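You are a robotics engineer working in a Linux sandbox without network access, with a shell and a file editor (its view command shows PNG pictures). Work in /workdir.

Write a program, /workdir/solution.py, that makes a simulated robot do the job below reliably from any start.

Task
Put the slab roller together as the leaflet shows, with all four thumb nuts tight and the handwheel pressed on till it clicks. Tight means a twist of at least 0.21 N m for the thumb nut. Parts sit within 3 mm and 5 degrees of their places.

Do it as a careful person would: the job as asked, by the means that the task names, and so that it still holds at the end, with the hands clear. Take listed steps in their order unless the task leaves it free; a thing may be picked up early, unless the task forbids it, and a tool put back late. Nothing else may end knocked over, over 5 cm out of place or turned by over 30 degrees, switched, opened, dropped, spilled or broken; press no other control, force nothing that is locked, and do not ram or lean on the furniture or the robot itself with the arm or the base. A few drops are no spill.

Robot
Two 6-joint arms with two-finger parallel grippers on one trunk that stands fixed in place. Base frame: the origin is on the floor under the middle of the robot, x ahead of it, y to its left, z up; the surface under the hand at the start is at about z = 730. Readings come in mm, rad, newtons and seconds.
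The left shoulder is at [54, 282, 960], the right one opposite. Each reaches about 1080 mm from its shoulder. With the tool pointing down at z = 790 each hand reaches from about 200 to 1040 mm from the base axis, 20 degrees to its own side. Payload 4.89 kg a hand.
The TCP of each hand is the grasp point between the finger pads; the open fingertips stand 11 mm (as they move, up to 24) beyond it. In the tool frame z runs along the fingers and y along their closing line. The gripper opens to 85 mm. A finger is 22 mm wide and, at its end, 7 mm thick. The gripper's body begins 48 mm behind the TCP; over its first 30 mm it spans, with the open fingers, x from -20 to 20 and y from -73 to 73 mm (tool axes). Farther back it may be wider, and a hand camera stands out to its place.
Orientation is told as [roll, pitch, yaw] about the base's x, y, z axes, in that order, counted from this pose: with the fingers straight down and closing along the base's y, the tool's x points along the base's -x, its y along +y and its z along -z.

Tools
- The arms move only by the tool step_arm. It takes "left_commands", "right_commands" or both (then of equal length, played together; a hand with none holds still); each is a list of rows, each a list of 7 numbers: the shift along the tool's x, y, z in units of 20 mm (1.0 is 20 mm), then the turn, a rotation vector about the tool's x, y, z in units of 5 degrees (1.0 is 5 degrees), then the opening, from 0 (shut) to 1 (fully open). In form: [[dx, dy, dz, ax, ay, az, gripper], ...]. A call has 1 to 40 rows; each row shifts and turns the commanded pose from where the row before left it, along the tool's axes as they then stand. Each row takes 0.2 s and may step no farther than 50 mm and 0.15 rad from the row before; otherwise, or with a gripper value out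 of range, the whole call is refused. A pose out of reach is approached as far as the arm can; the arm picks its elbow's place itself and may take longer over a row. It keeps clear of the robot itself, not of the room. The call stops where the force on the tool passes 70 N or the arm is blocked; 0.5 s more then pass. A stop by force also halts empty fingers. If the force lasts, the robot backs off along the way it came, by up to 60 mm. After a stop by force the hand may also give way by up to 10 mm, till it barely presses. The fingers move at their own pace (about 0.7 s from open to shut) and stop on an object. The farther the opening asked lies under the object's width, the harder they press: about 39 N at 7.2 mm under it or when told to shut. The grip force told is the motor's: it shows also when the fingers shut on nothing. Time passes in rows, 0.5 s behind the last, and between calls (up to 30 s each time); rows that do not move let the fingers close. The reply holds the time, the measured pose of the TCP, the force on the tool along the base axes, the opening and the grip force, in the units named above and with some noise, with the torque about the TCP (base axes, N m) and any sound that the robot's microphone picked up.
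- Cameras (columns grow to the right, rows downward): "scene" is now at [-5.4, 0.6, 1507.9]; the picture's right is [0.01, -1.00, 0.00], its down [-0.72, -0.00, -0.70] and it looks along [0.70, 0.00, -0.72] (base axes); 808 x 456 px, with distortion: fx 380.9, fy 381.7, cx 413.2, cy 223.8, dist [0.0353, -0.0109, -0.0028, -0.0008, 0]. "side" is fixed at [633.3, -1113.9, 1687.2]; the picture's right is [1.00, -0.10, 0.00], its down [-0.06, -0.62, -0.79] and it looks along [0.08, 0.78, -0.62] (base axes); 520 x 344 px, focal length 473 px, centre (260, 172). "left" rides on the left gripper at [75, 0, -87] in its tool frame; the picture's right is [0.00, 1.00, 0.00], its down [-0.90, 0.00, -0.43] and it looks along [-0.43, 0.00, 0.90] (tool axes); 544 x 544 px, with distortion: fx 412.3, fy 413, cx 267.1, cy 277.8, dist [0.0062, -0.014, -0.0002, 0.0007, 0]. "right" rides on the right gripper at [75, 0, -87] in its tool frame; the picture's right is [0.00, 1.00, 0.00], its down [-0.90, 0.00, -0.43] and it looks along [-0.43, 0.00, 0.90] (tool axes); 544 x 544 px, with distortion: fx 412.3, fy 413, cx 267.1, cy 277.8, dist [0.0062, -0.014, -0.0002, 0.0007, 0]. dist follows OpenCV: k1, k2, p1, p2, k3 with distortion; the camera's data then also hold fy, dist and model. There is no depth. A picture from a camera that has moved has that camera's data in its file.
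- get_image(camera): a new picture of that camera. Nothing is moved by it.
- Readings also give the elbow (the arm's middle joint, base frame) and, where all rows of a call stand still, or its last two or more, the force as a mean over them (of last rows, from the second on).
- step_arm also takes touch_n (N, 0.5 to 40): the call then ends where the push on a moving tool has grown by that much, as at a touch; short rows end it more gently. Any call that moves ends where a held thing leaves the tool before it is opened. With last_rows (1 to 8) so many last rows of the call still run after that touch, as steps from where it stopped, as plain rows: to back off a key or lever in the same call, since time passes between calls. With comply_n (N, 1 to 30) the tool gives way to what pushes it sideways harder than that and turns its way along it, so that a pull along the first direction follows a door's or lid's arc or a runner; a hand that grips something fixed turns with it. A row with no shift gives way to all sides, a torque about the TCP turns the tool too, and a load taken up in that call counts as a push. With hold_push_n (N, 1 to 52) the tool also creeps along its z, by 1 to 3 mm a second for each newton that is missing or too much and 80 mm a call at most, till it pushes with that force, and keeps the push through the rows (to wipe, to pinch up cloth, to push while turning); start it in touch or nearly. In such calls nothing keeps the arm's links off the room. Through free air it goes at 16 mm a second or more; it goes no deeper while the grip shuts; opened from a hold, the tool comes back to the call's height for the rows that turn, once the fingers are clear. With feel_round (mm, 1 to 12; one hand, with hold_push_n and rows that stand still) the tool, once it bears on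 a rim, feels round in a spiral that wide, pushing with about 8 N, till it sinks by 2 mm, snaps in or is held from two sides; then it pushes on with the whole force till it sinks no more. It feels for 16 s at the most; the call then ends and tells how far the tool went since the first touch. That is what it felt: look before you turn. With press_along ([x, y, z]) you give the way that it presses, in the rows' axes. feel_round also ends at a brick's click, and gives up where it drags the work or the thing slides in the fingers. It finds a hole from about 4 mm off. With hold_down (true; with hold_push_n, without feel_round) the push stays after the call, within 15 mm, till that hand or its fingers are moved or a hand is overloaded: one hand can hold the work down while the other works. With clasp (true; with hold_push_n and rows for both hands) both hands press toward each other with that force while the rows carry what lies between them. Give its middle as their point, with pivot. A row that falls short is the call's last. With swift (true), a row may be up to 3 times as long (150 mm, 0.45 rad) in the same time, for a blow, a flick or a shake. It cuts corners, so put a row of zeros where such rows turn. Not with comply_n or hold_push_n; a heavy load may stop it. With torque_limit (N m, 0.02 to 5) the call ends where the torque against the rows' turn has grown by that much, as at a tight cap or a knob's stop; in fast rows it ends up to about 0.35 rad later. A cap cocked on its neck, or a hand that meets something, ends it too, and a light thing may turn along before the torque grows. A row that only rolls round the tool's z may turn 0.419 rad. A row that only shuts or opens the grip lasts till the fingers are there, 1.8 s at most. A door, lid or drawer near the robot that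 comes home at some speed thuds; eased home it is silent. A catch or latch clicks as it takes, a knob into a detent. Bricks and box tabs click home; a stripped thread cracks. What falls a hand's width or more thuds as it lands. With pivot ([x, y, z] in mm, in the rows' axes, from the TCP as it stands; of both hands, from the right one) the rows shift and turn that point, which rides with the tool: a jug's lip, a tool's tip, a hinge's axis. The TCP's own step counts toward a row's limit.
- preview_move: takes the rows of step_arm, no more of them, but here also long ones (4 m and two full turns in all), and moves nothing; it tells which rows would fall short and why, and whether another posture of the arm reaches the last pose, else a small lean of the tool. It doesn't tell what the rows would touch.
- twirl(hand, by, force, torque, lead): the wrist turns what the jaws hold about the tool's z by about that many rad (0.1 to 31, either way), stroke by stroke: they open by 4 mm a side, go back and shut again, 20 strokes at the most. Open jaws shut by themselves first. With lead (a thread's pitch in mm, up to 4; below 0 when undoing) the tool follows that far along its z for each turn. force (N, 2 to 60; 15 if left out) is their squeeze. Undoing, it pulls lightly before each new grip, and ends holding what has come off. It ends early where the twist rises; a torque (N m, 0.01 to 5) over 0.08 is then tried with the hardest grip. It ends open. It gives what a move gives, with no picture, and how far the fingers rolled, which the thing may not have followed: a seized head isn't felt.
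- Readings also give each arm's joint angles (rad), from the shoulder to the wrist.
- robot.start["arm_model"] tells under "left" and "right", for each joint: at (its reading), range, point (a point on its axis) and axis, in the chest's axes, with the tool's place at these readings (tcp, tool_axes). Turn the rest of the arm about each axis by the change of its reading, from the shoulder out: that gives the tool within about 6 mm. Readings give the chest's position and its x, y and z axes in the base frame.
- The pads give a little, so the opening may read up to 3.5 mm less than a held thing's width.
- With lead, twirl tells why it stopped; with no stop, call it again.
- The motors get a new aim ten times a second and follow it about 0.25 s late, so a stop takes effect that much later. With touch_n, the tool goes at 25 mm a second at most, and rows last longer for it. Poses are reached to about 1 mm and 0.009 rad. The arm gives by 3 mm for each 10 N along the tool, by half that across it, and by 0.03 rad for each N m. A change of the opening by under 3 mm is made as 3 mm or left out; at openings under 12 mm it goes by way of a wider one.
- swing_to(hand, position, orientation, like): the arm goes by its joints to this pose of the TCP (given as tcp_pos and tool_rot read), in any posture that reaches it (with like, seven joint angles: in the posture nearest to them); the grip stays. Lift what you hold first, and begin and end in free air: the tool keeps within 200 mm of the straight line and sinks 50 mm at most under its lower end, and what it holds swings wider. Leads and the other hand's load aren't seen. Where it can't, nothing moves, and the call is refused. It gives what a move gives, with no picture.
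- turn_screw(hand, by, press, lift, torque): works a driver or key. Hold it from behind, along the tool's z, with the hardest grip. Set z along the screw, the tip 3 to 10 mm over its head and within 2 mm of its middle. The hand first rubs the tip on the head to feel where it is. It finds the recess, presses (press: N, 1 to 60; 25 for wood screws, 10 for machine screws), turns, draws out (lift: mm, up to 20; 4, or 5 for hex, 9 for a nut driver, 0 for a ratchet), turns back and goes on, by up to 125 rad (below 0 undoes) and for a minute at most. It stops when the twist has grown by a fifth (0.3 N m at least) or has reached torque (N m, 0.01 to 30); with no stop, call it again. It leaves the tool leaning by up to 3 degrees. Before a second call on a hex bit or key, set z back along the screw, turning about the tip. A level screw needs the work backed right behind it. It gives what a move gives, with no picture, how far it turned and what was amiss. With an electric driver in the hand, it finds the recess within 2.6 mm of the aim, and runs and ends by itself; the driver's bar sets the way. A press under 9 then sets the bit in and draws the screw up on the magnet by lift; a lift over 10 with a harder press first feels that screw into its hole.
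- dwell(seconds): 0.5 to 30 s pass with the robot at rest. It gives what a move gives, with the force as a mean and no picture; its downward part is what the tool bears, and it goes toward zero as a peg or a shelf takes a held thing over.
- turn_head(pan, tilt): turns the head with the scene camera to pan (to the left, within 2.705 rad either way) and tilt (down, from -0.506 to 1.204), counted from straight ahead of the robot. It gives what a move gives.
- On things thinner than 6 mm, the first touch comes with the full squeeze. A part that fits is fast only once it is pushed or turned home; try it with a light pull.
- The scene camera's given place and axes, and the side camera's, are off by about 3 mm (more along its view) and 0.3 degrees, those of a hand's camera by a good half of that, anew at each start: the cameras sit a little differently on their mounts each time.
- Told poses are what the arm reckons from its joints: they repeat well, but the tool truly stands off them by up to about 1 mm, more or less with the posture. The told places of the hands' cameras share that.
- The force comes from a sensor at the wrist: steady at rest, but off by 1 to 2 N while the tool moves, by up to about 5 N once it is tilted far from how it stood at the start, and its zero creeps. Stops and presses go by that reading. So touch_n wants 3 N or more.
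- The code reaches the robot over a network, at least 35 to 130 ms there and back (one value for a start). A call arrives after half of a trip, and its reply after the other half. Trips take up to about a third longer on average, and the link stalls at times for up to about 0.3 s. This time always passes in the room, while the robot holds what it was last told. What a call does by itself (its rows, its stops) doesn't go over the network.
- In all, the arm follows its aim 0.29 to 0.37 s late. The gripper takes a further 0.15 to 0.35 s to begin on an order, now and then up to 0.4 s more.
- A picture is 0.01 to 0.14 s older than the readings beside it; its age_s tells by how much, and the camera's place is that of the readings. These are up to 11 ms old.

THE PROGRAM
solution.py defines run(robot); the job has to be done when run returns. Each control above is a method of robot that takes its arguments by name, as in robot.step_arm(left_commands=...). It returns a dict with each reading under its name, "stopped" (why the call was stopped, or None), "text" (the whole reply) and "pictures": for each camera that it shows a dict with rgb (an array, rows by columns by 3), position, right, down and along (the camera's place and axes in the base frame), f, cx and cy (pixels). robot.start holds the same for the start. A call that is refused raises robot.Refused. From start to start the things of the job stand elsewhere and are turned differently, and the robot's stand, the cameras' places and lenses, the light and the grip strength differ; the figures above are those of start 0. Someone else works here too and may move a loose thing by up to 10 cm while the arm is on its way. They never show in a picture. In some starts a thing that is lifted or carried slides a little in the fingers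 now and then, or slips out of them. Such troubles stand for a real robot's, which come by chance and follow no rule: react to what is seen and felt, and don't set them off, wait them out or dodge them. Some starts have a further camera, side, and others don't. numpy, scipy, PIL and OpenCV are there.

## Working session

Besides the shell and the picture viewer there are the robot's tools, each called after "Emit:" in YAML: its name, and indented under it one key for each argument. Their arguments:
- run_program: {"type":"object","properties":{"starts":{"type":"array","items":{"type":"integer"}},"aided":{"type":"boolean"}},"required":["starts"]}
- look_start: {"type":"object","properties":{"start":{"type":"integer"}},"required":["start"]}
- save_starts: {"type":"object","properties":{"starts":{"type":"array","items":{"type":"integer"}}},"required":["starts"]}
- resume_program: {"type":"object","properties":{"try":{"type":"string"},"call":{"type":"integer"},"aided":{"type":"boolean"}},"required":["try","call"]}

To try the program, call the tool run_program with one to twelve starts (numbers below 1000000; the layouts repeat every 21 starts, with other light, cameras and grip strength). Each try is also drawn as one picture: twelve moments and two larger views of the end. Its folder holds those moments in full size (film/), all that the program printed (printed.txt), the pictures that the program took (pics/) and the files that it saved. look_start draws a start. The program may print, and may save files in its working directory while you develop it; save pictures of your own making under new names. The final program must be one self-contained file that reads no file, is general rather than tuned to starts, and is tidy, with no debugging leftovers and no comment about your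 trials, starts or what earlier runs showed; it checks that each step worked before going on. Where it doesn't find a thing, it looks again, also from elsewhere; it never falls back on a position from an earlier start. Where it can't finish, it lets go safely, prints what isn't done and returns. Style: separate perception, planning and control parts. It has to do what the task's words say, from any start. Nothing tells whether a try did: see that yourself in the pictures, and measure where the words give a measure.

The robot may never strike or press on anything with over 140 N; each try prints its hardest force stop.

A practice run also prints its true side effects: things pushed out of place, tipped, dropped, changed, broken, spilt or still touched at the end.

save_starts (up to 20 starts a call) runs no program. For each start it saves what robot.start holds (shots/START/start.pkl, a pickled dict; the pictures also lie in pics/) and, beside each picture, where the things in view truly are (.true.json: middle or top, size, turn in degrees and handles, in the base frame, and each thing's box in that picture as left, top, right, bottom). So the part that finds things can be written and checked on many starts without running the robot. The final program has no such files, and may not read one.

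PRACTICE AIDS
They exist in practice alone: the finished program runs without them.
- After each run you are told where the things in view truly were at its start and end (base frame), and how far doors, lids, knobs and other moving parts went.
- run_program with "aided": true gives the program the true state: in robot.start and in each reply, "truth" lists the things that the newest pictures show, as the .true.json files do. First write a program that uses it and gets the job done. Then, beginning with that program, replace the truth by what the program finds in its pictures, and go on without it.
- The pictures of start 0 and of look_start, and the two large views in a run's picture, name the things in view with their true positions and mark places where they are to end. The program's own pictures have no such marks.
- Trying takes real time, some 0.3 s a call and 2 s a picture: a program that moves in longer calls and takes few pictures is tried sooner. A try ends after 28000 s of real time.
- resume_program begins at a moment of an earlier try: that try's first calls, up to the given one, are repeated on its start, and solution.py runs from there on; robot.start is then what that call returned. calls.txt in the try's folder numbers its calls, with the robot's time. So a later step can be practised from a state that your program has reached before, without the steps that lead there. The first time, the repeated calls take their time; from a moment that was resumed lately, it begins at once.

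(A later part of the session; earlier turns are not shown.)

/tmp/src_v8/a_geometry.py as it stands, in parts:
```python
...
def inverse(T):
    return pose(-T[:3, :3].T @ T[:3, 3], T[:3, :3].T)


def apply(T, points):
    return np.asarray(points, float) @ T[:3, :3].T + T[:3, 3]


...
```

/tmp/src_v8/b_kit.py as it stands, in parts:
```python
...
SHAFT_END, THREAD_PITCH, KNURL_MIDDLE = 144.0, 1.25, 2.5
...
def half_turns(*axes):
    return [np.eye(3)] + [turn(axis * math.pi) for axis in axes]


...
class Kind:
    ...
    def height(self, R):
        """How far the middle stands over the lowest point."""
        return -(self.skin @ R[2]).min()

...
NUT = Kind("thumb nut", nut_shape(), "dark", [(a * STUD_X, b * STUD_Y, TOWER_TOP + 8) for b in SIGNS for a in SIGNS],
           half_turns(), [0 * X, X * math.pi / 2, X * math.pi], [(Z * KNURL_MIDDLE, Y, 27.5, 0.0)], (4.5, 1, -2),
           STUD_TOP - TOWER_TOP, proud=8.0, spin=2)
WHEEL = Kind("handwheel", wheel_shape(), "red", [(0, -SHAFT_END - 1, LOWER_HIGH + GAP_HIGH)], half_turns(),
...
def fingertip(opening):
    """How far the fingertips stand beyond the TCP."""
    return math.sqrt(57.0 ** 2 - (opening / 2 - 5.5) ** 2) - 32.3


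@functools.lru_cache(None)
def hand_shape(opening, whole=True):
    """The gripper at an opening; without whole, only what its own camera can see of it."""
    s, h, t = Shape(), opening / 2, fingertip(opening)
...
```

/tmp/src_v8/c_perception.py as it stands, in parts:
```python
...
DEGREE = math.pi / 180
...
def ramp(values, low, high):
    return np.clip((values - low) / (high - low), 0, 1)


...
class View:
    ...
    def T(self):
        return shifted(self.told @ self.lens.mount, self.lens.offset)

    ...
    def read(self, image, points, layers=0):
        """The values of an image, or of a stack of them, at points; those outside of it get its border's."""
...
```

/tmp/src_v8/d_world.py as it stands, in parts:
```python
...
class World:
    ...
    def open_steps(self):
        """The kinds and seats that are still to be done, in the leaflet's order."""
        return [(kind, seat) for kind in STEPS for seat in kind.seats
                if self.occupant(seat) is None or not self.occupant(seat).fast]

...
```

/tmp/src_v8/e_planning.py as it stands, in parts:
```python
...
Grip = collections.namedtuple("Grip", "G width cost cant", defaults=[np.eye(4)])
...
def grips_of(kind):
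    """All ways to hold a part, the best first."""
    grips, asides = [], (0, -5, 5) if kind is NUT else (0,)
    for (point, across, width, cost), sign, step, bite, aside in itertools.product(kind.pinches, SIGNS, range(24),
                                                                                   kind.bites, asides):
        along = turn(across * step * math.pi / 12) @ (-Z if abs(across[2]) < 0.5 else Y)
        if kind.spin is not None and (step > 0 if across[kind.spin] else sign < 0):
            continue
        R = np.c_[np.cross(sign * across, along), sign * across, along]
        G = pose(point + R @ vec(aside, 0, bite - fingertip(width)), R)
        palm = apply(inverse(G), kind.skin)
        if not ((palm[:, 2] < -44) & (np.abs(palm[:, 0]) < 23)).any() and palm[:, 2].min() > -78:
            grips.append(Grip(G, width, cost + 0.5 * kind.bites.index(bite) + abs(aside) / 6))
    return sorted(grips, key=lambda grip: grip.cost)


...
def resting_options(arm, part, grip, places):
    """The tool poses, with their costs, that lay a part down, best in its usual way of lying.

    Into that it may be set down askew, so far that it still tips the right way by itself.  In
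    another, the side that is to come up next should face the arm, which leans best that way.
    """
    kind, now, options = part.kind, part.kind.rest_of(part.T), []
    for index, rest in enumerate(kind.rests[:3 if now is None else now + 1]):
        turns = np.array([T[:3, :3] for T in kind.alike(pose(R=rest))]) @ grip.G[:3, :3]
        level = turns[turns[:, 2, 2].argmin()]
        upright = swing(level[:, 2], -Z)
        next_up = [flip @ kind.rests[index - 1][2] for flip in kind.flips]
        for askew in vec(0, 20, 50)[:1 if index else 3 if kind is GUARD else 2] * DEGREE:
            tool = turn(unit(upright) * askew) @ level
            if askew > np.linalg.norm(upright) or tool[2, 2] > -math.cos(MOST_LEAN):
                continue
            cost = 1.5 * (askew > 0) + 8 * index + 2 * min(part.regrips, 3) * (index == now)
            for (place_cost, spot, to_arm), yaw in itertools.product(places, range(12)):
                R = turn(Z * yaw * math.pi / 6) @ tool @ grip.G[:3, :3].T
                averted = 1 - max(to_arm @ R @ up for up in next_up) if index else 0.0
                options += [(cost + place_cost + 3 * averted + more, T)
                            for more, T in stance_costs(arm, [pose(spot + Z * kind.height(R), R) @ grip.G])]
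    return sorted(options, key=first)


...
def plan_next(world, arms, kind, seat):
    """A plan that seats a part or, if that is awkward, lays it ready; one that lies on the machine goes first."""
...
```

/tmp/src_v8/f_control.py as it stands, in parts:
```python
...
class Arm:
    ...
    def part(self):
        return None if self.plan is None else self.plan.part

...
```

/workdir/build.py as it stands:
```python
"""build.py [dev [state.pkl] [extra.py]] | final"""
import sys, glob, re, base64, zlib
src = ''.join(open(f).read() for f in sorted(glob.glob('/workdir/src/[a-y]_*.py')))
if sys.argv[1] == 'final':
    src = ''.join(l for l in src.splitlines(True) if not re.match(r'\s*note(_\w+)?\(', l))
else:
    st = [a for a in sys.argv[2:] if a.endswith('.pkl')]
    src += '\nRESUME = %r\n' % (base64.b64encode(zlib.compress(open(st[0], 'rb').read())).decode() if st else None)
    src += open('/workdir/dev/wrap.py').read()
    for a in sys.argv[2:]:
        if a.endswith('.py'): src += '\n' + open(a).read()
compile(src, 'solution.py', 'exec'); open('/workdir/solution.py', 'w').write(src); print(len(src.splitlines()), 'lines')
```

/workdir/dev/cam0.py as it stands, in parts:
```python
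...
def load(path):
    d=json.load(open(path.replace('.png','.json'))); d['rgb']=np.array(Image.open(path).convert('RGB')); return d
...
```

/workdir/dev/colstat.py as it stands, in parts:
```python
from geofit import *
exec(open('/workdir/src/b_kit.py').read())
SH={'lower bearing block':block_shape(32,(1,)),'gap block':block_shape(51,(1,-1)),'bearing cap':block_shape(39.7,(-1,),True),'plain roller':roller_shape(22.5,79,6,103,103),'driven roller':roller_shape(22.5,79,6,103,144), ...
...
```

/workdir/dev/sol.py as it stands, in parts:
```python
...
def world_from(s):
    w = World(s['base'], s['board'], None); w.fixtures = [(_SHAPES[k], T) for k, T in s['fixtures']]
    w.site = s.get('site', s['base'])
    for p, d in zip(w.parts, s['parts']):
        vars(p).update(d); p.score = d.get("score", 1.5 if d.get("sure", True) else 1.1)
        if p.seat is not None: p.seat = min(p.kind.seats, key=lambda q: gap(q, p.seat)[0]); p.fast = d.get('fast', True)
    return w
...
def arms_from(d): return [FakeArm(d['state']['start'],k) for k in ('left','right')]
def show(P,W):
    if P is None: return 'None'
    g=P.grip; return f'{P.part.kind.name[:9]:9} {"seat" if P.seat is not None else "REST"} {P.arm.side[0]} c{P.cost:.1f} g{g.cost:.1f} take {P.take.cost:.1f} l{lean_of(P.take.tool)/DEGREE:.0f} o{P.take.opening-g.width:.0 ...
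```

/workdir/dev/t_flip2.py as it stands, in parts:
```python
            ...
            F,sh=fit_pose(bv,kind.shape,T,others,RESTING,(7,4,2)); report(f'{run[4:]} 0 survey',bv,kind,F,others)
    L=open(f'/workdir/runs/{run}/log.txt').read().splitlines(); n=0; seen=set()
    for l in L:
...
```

```bash
cd /workdir && python - <<'EOF'
def sub(p, pairs):
    s=open(p).read()
    for a,b in pairs:
        assert s.count(a)==1,(p,a,s.count(a))
        s=s.replace(a,b)
    open(p,'w').write(s)
sub('src/b_kit.py',[('''           half_turns(), [0 * X, X * math.pi / 2, X * math.pi], [(Z * KNURL_MIDDLE, Y, 27.5, 0.0)], (4.5, 1, -2),
''','''           half_turns(), [0 * X, X * math.pi / 2, X * math.pi], [(Z * KNURL_MIDDLE, Y, 27.5, 0.0)], (4.5, 1.5, -1.5),
''')])
sub('src/e_planning.py',[('''@functools.lru_cache(None)
def grips_of(kind):
''','''def purchase(G):
    """How far within their rims the pads bear on a nut's knurl."""
    touch = apply(inverse(G), np.outer(KNURL_MIDDLE + np.linspace(-5.5, 5.5, 12), Z))
    return np.minimum(11 - np.abs(touch[:, 0]), fingertip(NUT.pinches[0][2]) - touch[:, 2]).max()


@functools.lru_cache(None)
def grips_of(kind):
'''),
('''(0, -5, 5) if kind is NUT else (0,)''','''(0, -4, 4, -8, 8) if kind is NUT else (0,)'''),
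('''        if not ((palm[:, 2] < -44) & (np.abs(palm[:, 0]) < 23)).any() and palm[:, 2].min() > -78:
            grips.append(Grip(G, width, cost + 0.5 * kind.bites.index(bite) + abs(aside) / 6))
''','''        slight = float(ramp(purchase(G), 6.0, 1.5)) if kind is NUT else 0.0
        if slight < 1 and not ((palm[:, 2] < -44) & (np.abs(palm[:, 0]) < 23)).any() and palm[:, 2].min() > -78:
            grips.append(Grip(G, width, cost + 0.5 * kind.bites.index(bite) + abs(aside) / 10 + 4 * slight))
'''),
('''            cost = 1.5 * (askew > 0) + 8 * index + 2 * min(part.regrips, 3) * (index == now)
''','''            fall = kind.height(tool @ grip.G[:3, :3].T) - kind.height(rest)
            cost = 1.5 * (askew > 0) + max(0, fall - 18) / 2 + 8 * index + 2 * min(part.regrips, 3) * (index == now)
''')])
EOF
cd dev; cat > t_np.py <<'EOF'
from crops import *
import re
# replan every nut step of the given runs from the saved states
print(len(grips_of(NUT)))
for run in sys.argv[1:]:
    log=open(f'/workdir/runs/{run}/log.txt').read()
    for m in re.finditer(r'STATE (\d+)\nPLAN (thumb nut|guard bar) (.*?) real',log):
        if 'g0.0' in m.group(3) and ' l0 ' in m.group(3) or ('guard' in m.group(2) and 'seat' in m.group(3)): continue
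        s=pickle.load(open(f'/workdir/runs/{run}/state{int(m.group(1)):04d}.pkl','rb')); W=world_from(s); arms=arms_from({'state':s})
        for p in W.parts:
            if p.kind is NUT and p.seat is not None: p.fast=True
        t0=time.time(); P=plan_next(W,arms,*W.open_steps()[0])
        print(run[-8:],m.group(3).replace('w27.5 ',''),'\n      ->',show(P,W)[9:].split('from')[0],'tilt %.0f'%(math.acos(np.clip(P.part.T[2,2],-1,1))/DEGREE),'purch %.1f'%purchase(P.grip.G) if P.part.kind is NUT else '','%.0fs'%(time.time()-t0))
EOF
python t_np.py 017_start52 021_start52 017_start43 017_start54 021_start57 021_start55 022_start138 022_start140 014_start23 013_start21
```

```text
293
_start52 REST right c17.6 g1.8 take 3.6 l44 o14 put 11.3 l45 s2.5 from [ 844. -398.  738.] 
      ->  REST r c18.6 g0.5 take 0.8 l1 o14 put 16.5 l0 s2.5  tilt 179 purch 7.0 16s
_start52 REST right c17.8 g1.8 take 3.8 l45 o14 put 11.4 l45 s2.5 from [ 784. -357.  750.] 
      ->  REST r c18.7 g1.8 take 4.3 l45 o14 put 11.9 l45 s5  tilt 180 purch 5.4 18s
_start52 REST right c5.9 g0.5 take 1.0 l30 o14 put 3.7 l40 s2.5 from [ 739. -298.  755.] 
      ->  REST r c6.2 g0.0 take 1.6 l30 o14 put 3.9 l40 s5  tilt 90 purch 6.8 7s
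_start52 seat left c3.3 g1.0 take 1.1 l23 o14 put 0.0 l0 s0 from [821. -11. 740.] 
      ->  seat l c4.3 g0.9 take 2.5 l23 o14 put 0.0 l0 s0  tilt 23 purch 7.0 2s
_start52 REST right c5.7 g0.5 take 1.0 l30 o14 put 3.7 l40 s2.5 from [ 560. -494.  756.] 
      ->  REST r c6.1 g0.0 take 1.7 l30 o14 put 3.9 l40 s5  tilt 90 purch 6.8 177s
_start43 REST right c2.5 g1.0 take 0.2 l11 o14 put 0.4 l15 s0 from [ 824. -115.  740.] 
      ->  REST r c2.8 g0.4 take 1.0 l12 o14 put 0.7 l15 s2.5  tilt 27 purch 8.4 8s
_start43 REST right c2.5 g1.0 take 0.3 l14 o14 put 0.4 l15 s0 from [ 824. -208.  740.] 
      ->  REST r c2.8 g0.4 take 1.0 l12 o14 put 0.6 l15 s2.5  tilt 27 purch 8.4 5s
_start54 REST right c2.3 g0.5 take 0.4 l15 o14 put 0.5 l15 s0 from [1006. -250.  737.] 
      ->  REST r c2.5 g0.5 take 0.5 l15 o14 put 0.6 l15 s0  tilt 0 purch 6.8 4s
_start54 REST right c2.6 g0.5 take 0.6 l15 o14 put 0.5 l15 s0 from [ 994. -170.  737.] 
      ->  REST r c2.8 g0.5 take 0.7 l15 o14 put 0.6 l15 s0  tilt 0 purch 6.8 3s
_start54 REST left c5.4 g1.0 take 1.7 l30 o14 put 1.4 l30 s0 from [1006.   81.  738.] 
      ->  REST l c5.1 g0.9 take 1.6 l30 o14 put 1.6 l30 s0  tilt 0 purch 6.3 5s
_start57 REST right c7.1 g1.0 take 1.8 l31 o14 put 3.5 l40 s0 from [ 829. -367.  744.] 
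      ->  REST r c8.8 g0.3 take 2.2 l19 o14 put 5.6 l55 s5  tilt 91 purch 5.7 4s
_start55 seat right c2.5 g0.5 take 1.2 l25 o14 put 0.0 l0 s0 from [ 822. -290.  741.] 
      ->  seat r c2.7 g0.5 take 1.4 l25 o14 put 0.0 l0 s0  tilt 25 purch 7.0 1s
start138 seat right c1.8 g0.5 take 0.1 l5 o14 put 0.0 l0 s0 from [ 923. -292.  750.] 
      ->  seat r c1.5 g0.5 take 0.1 l5 o14 put 0.0 l0 s0  tilt 5 purch 7.0 3s
start138 REST right c2.8 g1.0 take 0.3 l16 o14 put 0.5 l15 s0 from [1004. -249.  738.] 
      ->  REST r c3.2 g0.5 take 1.2 l13 o14 put 0.5 l15 s0  tilt 6 purch 6.8 6s
start138 REST right c3.2 g0.5 take 1.2 l12 o14 put 0.5 l15 s0 from [ 993. -170.  736.] 
      ->  REST r c3.4 g0.5 take 1.4 l12 o14 put 0.6 l15 s0  tilt 3 purch 6.8 5s
start138 REST left c4.8 g0.5 take 1.3 l31 o14 put 1.7 l30 s2.5 from [1004.   76.  739.] 
      ->  REST l c4.6 g0.9 take 1.1 l31 o14 put 1.6 l30 s0  tilt 1 purch 6.3 3s
start140 seat right c1.4 g0.5 take 0.0 l0 o14 put 0.0 l0 s0 from [800.   5. 736.] 
      ->  seat l c1.4 g0.5 take 0.0 l0 o14 put 0.0 l0 s0  tilt 0 purch 7.0 3s
start140 REST right c3.4 g0.5 take 1.7 l34 o14 put 0.5 l15 s0 from [ 775. -277.  741.] 
      ->  REST r c3.5 g0.5 take 1.8 l34 o14 put 0.5 l15 s0  tilt 49 purch 6.8 7s
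start140 REST right c6.7 g1.0 take 1.5 l32 o14 put 3.5 l40 s0 from [ 779. -190.  742.] 
      ->  REST r c8.7 g0.3 take 1.8 l17 o14 put 5.9 l55 s5  tilt 91 purch 5.7 5s
_start23 seat right c2.2 g0.5 take 0.9 l24 o14 put 0.0 l0 s0 from [ 824. -319.  740.] 
      ->  seat r c2.4 g0.5 take 1.1 l24 o14 put 0.0 l0 s0  tilt 24 purch 7.0 1s
_start21 REST right c9.2 g1.0 take 3.4 l28 o14 put 3.8 l40 s0 from [923.  19. 741.] 
      ->  REST l c7.8 g0.9 take 0.6 l18 o14 put 5.4 l55 s0  tilt 57 purch 5.9 4s
_start21 REST right c6.9 g0.0 take 0.5 l15 o14 put 5.6 l55 s5 from [ 866. -308.  755.] 
      ->  REST r c7.2 g0.3 take 0.3 l15 o14 put 5.8 l55 s5  tilt 90 purch 5.7 4s
```

```bash
cd /workdir && python build.py dev && cp -r src /tmp/src_v9
```

```text
2374 lines
```

Emit:
run_program:
  starts: [73,78,63,58,59,75]

```text
start 73: the program ran to its end; ended at 1579 s after 514 calls; force stops 0; side effects: none; picture: runs/023_start73/film.png
truly, at the start (base frame, mm): lower bearing block middle [474.0, 36.0, 758.0], turned -34.0 degrees; lower bearing block middle [683.0, 73.0, 758.0], turned -90.0 degrees; gap block middle [469.0, -86.0, 767.0], turned -27.0 degrees; gap block middle [613.0, 141.0, 767.0], turned -88.0 degrees; bearing cap middle [548.0, 179.0, 767.0], turned -90.0 degrees; bearing cap middle [760.0, 256.0, 767.0], turned -159.0 degrees; plain roller middle [509.0, -347.0, 764.0], turned -180.0 degrees; driven roller middle [584.0, -367.0, 764.0], turned -180.0 degrees; feed roller middle [514.0, 287.0, 755.0], turned -180.0 degrees; feed roller middle [576.0, 287.0, 755.0], turned -180.0 degrees; feed roller middle [638.0, 287.0, 755.0], turned -180.0 degrees; feed roller middle [700.0, 287.0, 755.0], turned -180.0 degrees; guard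 bar middle [650.0, -355.0, 748.0], turned -90.0 degrees; thumb nut middle [823.0, 6.0, 742.0], turned 74.0 degrees; thumb nut middle [717.0, -381.0, 750.0], turned 75.0 degrees; thumb nut middle [810.0, -234.0, 750.0], turned -32.0 degrees
truly, at the end (base frame, mm): lower bearing block middle [658.0, -179.0, 772.0], turned -90.0 degrees; lower bearing block middle [659.0, 5.0, 772.0], turned 90.0 degrees; gap block middle [658.0, -179.0, 813.0], turned 91.0 degrees; gap block middle [659.0, 5.0, 813.0], turned -90.0 degrees; bearing cap middle [659.0, -179.0, 864.0], turned 90.0 degrees; bearing cap middle [658.0, 5.0, 864.0], turned 90.0 degrees; plain roller middle [659.0, -87.0, 787.0], turned 180.0 degrees; driven roller middle [659.0, -107.0, 838.0], turned -180.0 degrees; feed roller middle [602.0, -87.0, 796.0], turned 0.0 degrees; feed roller middle [714.0, -87.0, 796.0], turned -180.0 degrees; feed roller middle [558.0, -87.0, 796.0], turned -180.0 degrees; feed roller middle [758.0, -88.0, 796.0], turned 180.0 degrees; guard bar middle [658.0, -87.0, 885.0], turned -90.0 degrees; thumb nut middle [622.0, 5.0, 887.0], turned -139.0 degrees; thumb nut middle [622.0, -179.0, 887.0], turned -13.0 degrees; thumb nut middle [694.0, -179.0, 887.0], turned -62.0 degrees
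Trying again: the bearing cap has left the fingers
Trying again: the thumb nut is not where it was
Done: the slab roller is together.

start 78: the program ran to its end; ended at 1450 s after 439 calls; force stops 0; side effects: none; picture: runs/023_start78/film.png
truly, at the start (base frame, mm): lower bearing block middle [548.0, 73.0, 758.0], turned -90.0 degrees; lower bearing block middle [479.0, -87.0, 758.0], turned 157.0 degrees; gap block middle [548.0, 126.0, 767.0], turned -90.0 degrees; gap block middle [683.0, 126.0, 767.0], turned -90.0 degrees; bearing cap middle [612.0, 168.0, 767.0], turned -99.0 degrees; bearing cap middle [775.0, 315.0, 767.0], turned 41.0 degrees; plain roller middle [509.0, -347.0, 764.0], turned 180.0 degrees; driven roller middle [584.0, -367.0, 764.0], turned 180.0 degrees; feed roller middle [514.0, 287.0, 755.0], turned 180.0 degrees; feed roller middle [576.0, 287.0, 755.0], turned 180.0 degrees; feed roller middle [638.0, 287.0, 755.0], turned 180.0 degrees; feed roller middle [700.0, 287.0, 755.0], turned 180.0 degrees; guard bar middle [650.0, -355.0, 748.0], turned -90.0 degrees; thumb nut middle [802.0, -260.0, 750.0], turned 132.0 degrees; thumb nut middle [829.0, -366.0, 743.0], turned -61.0 degrees; thumb nut middle [839.0, -124.0, 738.0], turned -85.0 degrees
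truly, at the end (base frame, mm): lower bearing block middle [658.0, 5.0, 772.0], turned -90.0 degrees; lower bearing block middle [658.0, -179.0, 772.0], turned -90.0 degrees; gap block middle [658.0, -179.0, 813.0], turned 90.0 degrees; gap block middle [659.0, 6.0, 813.0], turned -90.0 degrees; bearing cap middle [658.0, -178.0, 864.0], turned -90.0 degrees; bearing cap middle [658.0, 5.0, 864.0], turned 90.0 degrees; plain roller middle [659.0, -86.0, 787.0], turned 180.0 degrees; driven roller middle [658.0, -106.0, 838.0], turned 180.0 degrees; feed roller middle [602.0, -87.0, 796.0], turned 0.0 degrees; feed roller middle [714.0, -87.0, 796.0], turned 180.0 degrees; feed roller middle [558.0, -87.0, 796.0], turned 180.0 degrees; feed roller middle [758.0, -87.0, 796.0], turned 180.0 degrees; guard bar middle [658.0, -87.0, 885.0], turned -90.0 degrees; thumb nut middle [694.0, -179.0, 887.0], turned 91.0 degrees; thumb nut middle [694.0, 5.0, 887.0], turned 156.0 degrees; thumb nut middle [622.0, 5.0, 887.0], turned -131.0 degrees
Done: the slab roller is together.

start 63: the program ran to its end; ended at 1546 s after 468 calls; force stops 0; side effects: none; picture: runs/023_start63/film.png
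truly, at the start (base frame, mm): lower bearing block middle [667.0, 105.0, 758.0], turned 89.0 degrees; lower bearing block middle [783.0, 123.0, 758.0], turned -90.0 degrees; gap block middle [648.0, 176.0, 767.0], turned -90.0 degrees; gap block middle [572.0, 54.0, 767.0], turned 157.0 degrees; bearing cap middle [885.0, 353.0, 767.0], turned 9.0 degrees; bearing cap middle [783.0, 229.0, 767.0], turned -90.0 degrees; plain roller middle [609.0, -297.0, 764.0], turned -180.0 degrees; driven roller middle [684.0, -317.0, 764.0], turned -180.0 degrees; feed roller middle [614.0, 337.0, 755.0], turned -180.0 degrees; feed roller middle [676.0, 337.0, 755.0], turned -180.0 degrees; feed roller middle [738.0, 337.0, 755.0], turned -180.0 degrees; feed roller middle [800.0, 337.0, 755.0], turned -180.0 degrees; guard bar middle [750.0, -305.0, 748.0], turned -90.0 degrees; thumb nut middle [808.0, -215.0, 750.0], turned 90.0 degrees; thumb nut middle [799.0, -299.0, 750.0], turned 57.0 degrees; thumb nut middle [923.0, 19.0, 742.0], turned 70.0 degrees
truly, at the end (base frame, mm): lower bearing block middle [759.0, -129.0, 772.0], turned 90.0 degrees; lower bearing block middle [759.0, 56.0, 772.0], turned 90.0 degrees; gap block middle [759.0, 56.0, 813.0], turned -90.0 degrees; gap block middle [758.0, -129.0, 813.0], turned 90.0 degrees; bearing cap middle [758.0, 56.0, 864.0], turned -90.0 degrees; bearing cap middle [759.0, -128.0, 864.0], turned -90.0 degrees; plain roller middle [759.0, -36.0, 787.0], turned 180.0 degrees; driven roller middle [759.0, -56.0, 838.0], turned 180.0 degrees; feed roller middle [702.0, -37.0, 796.0], turned 0.0 degrees; feed roller middle [814.0, -37.0, 796.0], turned 0.0 degrees; feed roller middle [659.0, -37.0, 796.0], turned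 180.0 degrees; feed roller middle [859.0, -37.0, 796.0], turned -180.0 degrees; guard bar middle [758.0, -36.0, 885.0], turned -90.0 degrees; thumb nut middle [794.0, -128.0, 887.0], turned 79.0 degrees; thumb nut middle [722.0, -128.0, 887.0], turned -8.0 degrees; thumb nut middle [794.0, 56.0, 887.0], turned 64.0 degrees
Trying again: the thumb nut cannot be taken that way
Done: the slab roller is together.

start 58: the program ran to its end; ended at 1431 s after 437 calls; force stops 0; side effects: none; picture: runs/023_start58/film.png
truly, at the start (base frame, mm): lower bearing block middle [583.0, 119.0, 758.0], turned -71.0 degrees; lower bearing block middle [733.0, 123.0, 758.0], turned -90.0 degrees; gap block middle [598.0, 176.0, 767.0], turned -90.0 degrees; gap block middle [733.0, 176.0, 767.0], turned -90.0 degrees; bearing cap middle [515.0, 316.0, 767.0], turned -14.0 degrees; bearing cap middle [733.0, 229.0, 767.0], turned -90.0 degrees; plain roller middle [559.0, -297.0, 764.0], turned 180.0 degrees; driven roller middle [634.0, -317.0, 764.0], turned 180.0 degrees; feed roller middle [564.0, 337.0, 755.0], turned 180.0 degrees; feed roller middle [626.0, 337.0, 755.0], turned 180.0 degrees; feed roller middle [688.0, 337.0, 755.0], turned 180.0 degrees; feed roller middle [750.0, 337.0, 755.0], turned 180.0 degrees; guard bar middle [700.0, -305.0, 748.0], turned -90.0 degrees; thumb nut middle [896.0, -192.0, 738.0], turned 71.0 degrees; thumb nut middle [773.0, -277.0, 750.0], turned -155.0 degrees; thumb nut middle [875.0, -252.0, 740.0], turned 106.0 degrees
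truly, at the end (base frame, mm): lower bearing block middle [708.0, -129.0, 772.0], turned -90.0 degrees; lower bearing block middle [708.0, 55.0, 772.0], turned 90.0 degrees; gap block middle [708.0, -129.0, 813.0], turned 90.0 degrees; gap block middle [708.0, 55.0, 813.0], turned -90.0 degrees; bearing cap middle [708.0, -129.0, 864.0], turned 90.0 degrees; bearing cap middle [708.0, 55.0, 864.0], turned -90.0 degrees; plain roller middle [709.0, -36.0, 787.0], turned -180.0 degrees; driven roller middle [708.0, -57.0, 838.0], turned 180.0 degrees; feed roller middle [653.0, -36.0, 796.0], turned 0.0 degrees; feed roller middle [763.0, -38.0, 796.0], turned 180.0 degrees; feed roller middle [608.0, -37.0, 796.0], turned 180.0 degrees; feed roller middle [808.0, -37.0, 796.0], turned 0.0 degrees; guard bar middle [708.0, -37.0, 885.0], turned -90.0 degrees; thumb nut middle [672.0, 55.0, 887.0], turned 49.0 degrees; thumb nut middle [672.0, -129.0, 887.0], turned 130.0 degrees; thumb nut middle [744.0, 55.0, 887.0], turned 82.0 degrees
Done: the slab roller is together.

start 59: the program ran to its end; ended at 1403 s after 427 calls; force stops 0; side effects: none; picture: runs/023_start59/film.png
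truly, at the start (base frame, mm): lower bearing block middle [483.0, -162.0, 758.0], turned -20.0 degrees; lower bearing block middle [683.0, 73.0, 758.0], turned -90.0 degrees; gap block middle [476.0, 43.0, 767.0], turned 8.0 degrees; gap block middle [683.0, 126.0, 767.0], turned -90.0 degrees; bearing cap middle [548.0, 179.0, 767.0], turned -90.0 degrees; bearing cap middle [683.0, 179.0, 767.0], turned -90.0 degrees; plain roller middle [509.0, -347.0, 764.0], turned 180.0 degrees; driven roller middle [584.0, -368.0, 764.0], turned 180.0 degrees; feed roller middle [514.0, 287.0, 755.0], turned 180.0 degrees; feed roller middle [576.0, 287.0, 755.0], turned 180.0 degrees; feed roller middle [638.0, 287.0, 755.0], turned 180.0 degrees; feed roller middle [700.0, 287.0, 755.0], turned 180.0 degrees; guard bar middle [650.0, -355.0, 748.0], turned -90.0 degrees; thumb nut middle [747.0, -269.0, 750.0], turned -21.0 degrees; thumb nut middle [750.0, -389.0, 750.0], turned -69.0 degrees; thumb nut middle [832.0, -177.0, 738.0], turned 11.0 degrees
truly, at the end (base frame, mm): lower bearing block middle [658.0, -179.0, 772.0], turned 90.0 degrees; lower bearing block middle [659.0, 6.0, 772.0], turned 90.0 degrees; gap block middle [658.0, -179.0, 813.0], turned -90.0 degrees; gap block middle [659.0, 6.0, 813.0], turned -90.0 degrees; bearing cap middle [657.0, -179.0, 864.0], turned -91.0 degrees; bearing cap middle [658.0, 6.0, 864.0], turned -90.0 degrees; plain roller middle [658.0, -86.0, 787.0], turned 0.0 degrees; driven roller middle [658.0, -106.0, 838.0], turned 180.0 degrees; feed roller middle [603.0, -88.0, 796.0], turned 0.0 degrees; feed roller middle [715.0, -87.0, 796.0], turned 180.0 degrees; feed roller middle [759.0, -87.0, 796.0], turned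 180.0 degrees; feed roller middle [559.0, -87.0, 796.0], turned 180.0 degrees; guard bar middle [658.0, -87.0, 885.0], turned -90.0 degrees; thumb nut middle [694.0, -179.0, 887.0], turned -72.0 degrees; thumb nut middle [622.0, 5.0, 887.0], turned -49.0 degrees; thumb nut middle [694.0, 5.0, 887.0], turned -12.0 degrees
Done: the slab roller is together.

start 75: the program ran to its end; ended at 1465 s after 471 calls; force stops 0; side effects: none; picture: runs/023_start75/film.png
truly, at the start (base frame, mm): lower bearing block middle [711.0, 261.0, 758.0], turned 93.0 degrees; lower bearing block middle [825.0, 193.0, 758.0], turned -148.0 degrees; gap block middle [614.0, 241.0, 767.0], turned 6.0 degrees; gap block middle [923.0, 415.0, 767.0], turned -136.0 degrees; bearing cap middle [696.0, 212.0, 767.0], turned 90.0 degrees; bearing cap middle [833.0, 279.0, 767.0], turned -90.0 degrees; plain roller middle [659.0, -247.0, 764.0], turned 180.0 degrees; driven roller middle [734.0, -267.0, 764.0], turned 180.0 degrees; feed roller middle [664.0, 387.0, 755.0], turned 180.0 degrees; feed roller middle [726.0, 387.0, 755.0], turned 180.0 degrees; feed roller middle [788.0, 387.0, 755.0], turned 180.0 degrees; feed roller middle [850.0, 387.0, 755.0], turned 180.0 degrees; guard bar middle [800.0, -255.0, 748.0], turned -90.0 degrees; thumb nut middle [1005.0, 81.0, 738.0], turned -125.0 degrees; thumb nut middle [923.0, -293.0, 750.0], turned 127.0 degrees; thumb nut middle [993.0, -170.0, 738.0], turned 55.0 degrees
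truly, at the end (base frame, mm): lower bearing block middle [808.0, -79.0, 772.0], turned 90.0 degrees; lower bearing block middle [808.0, 106.0, 772.0], turned -90.0 degrees; gap block middle [808.0, -78.0, 813.0], turned -90.0 degrees; gap block middle [808.0, 106.0, 813.0], turned -90.0 degrees; bearing cap middle [808.0, -79.0, 864.0], turned -90.0 degrees; bearing cap middle [808.0, 106.0, 864.0], turned -90.0 degrees; plain roller middle [809.0, 14.0, 787.0], turned -180.0 degrees; driven roller middle [808.0, -6.0, 838.0], turned -180.0 degrees; feed roller middle [752.0, 13.0, 796.0], turned 0.0 degrees; feed roller middle [864.0, 13.0, 796.0], turned 0.0 degrees; feed roller middle [708.0, 13.0, 796.0], turned 180.0 degrees; feed roller middle [908.0, 13.0, 796.0], turned 180.0 degrees; guard bar middle [808.0, 13.0, 885.0], turned -90.0 degrees; thumb nut middle [844.0, 105.0, 887.0], turned -119.0 degrees; thumb nut middle [772.0, -79.0, 887.0], turned -9.0 degrees; thumb nut middle [772.0, 105.0, 887.0], turned 15.0 degrees
Done: the slab roller is together.
```

```bash
cd /workdir; ls runs | tail -12; for d in runs/023*; do echo $d $(grep -c "torque asked" $d/log.txt) $(grep -c snap $d/log.txt); done; wc -l src/*
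```

```text
022_start121
022_start122
022_start129
022_start133
022_start138
022_start140
023_start58
023_start59
023_start63
023_start73
023_start75
023_start78
runs/023_start58 4 1
runs/023_start59 4 1
runs/023_start63 4 1
runs/023_start73 4 1
runs/023_start75 4 1
runs/023_start78 4 1
   248 src/a_geometry.py
   274 src/b_kit.py
   546 src/c_perception.py
   297 src/d_world.py
   444 src/e_planning.py
   117 src/f_control.py
   381 src/g_job.py
  2307 total
```

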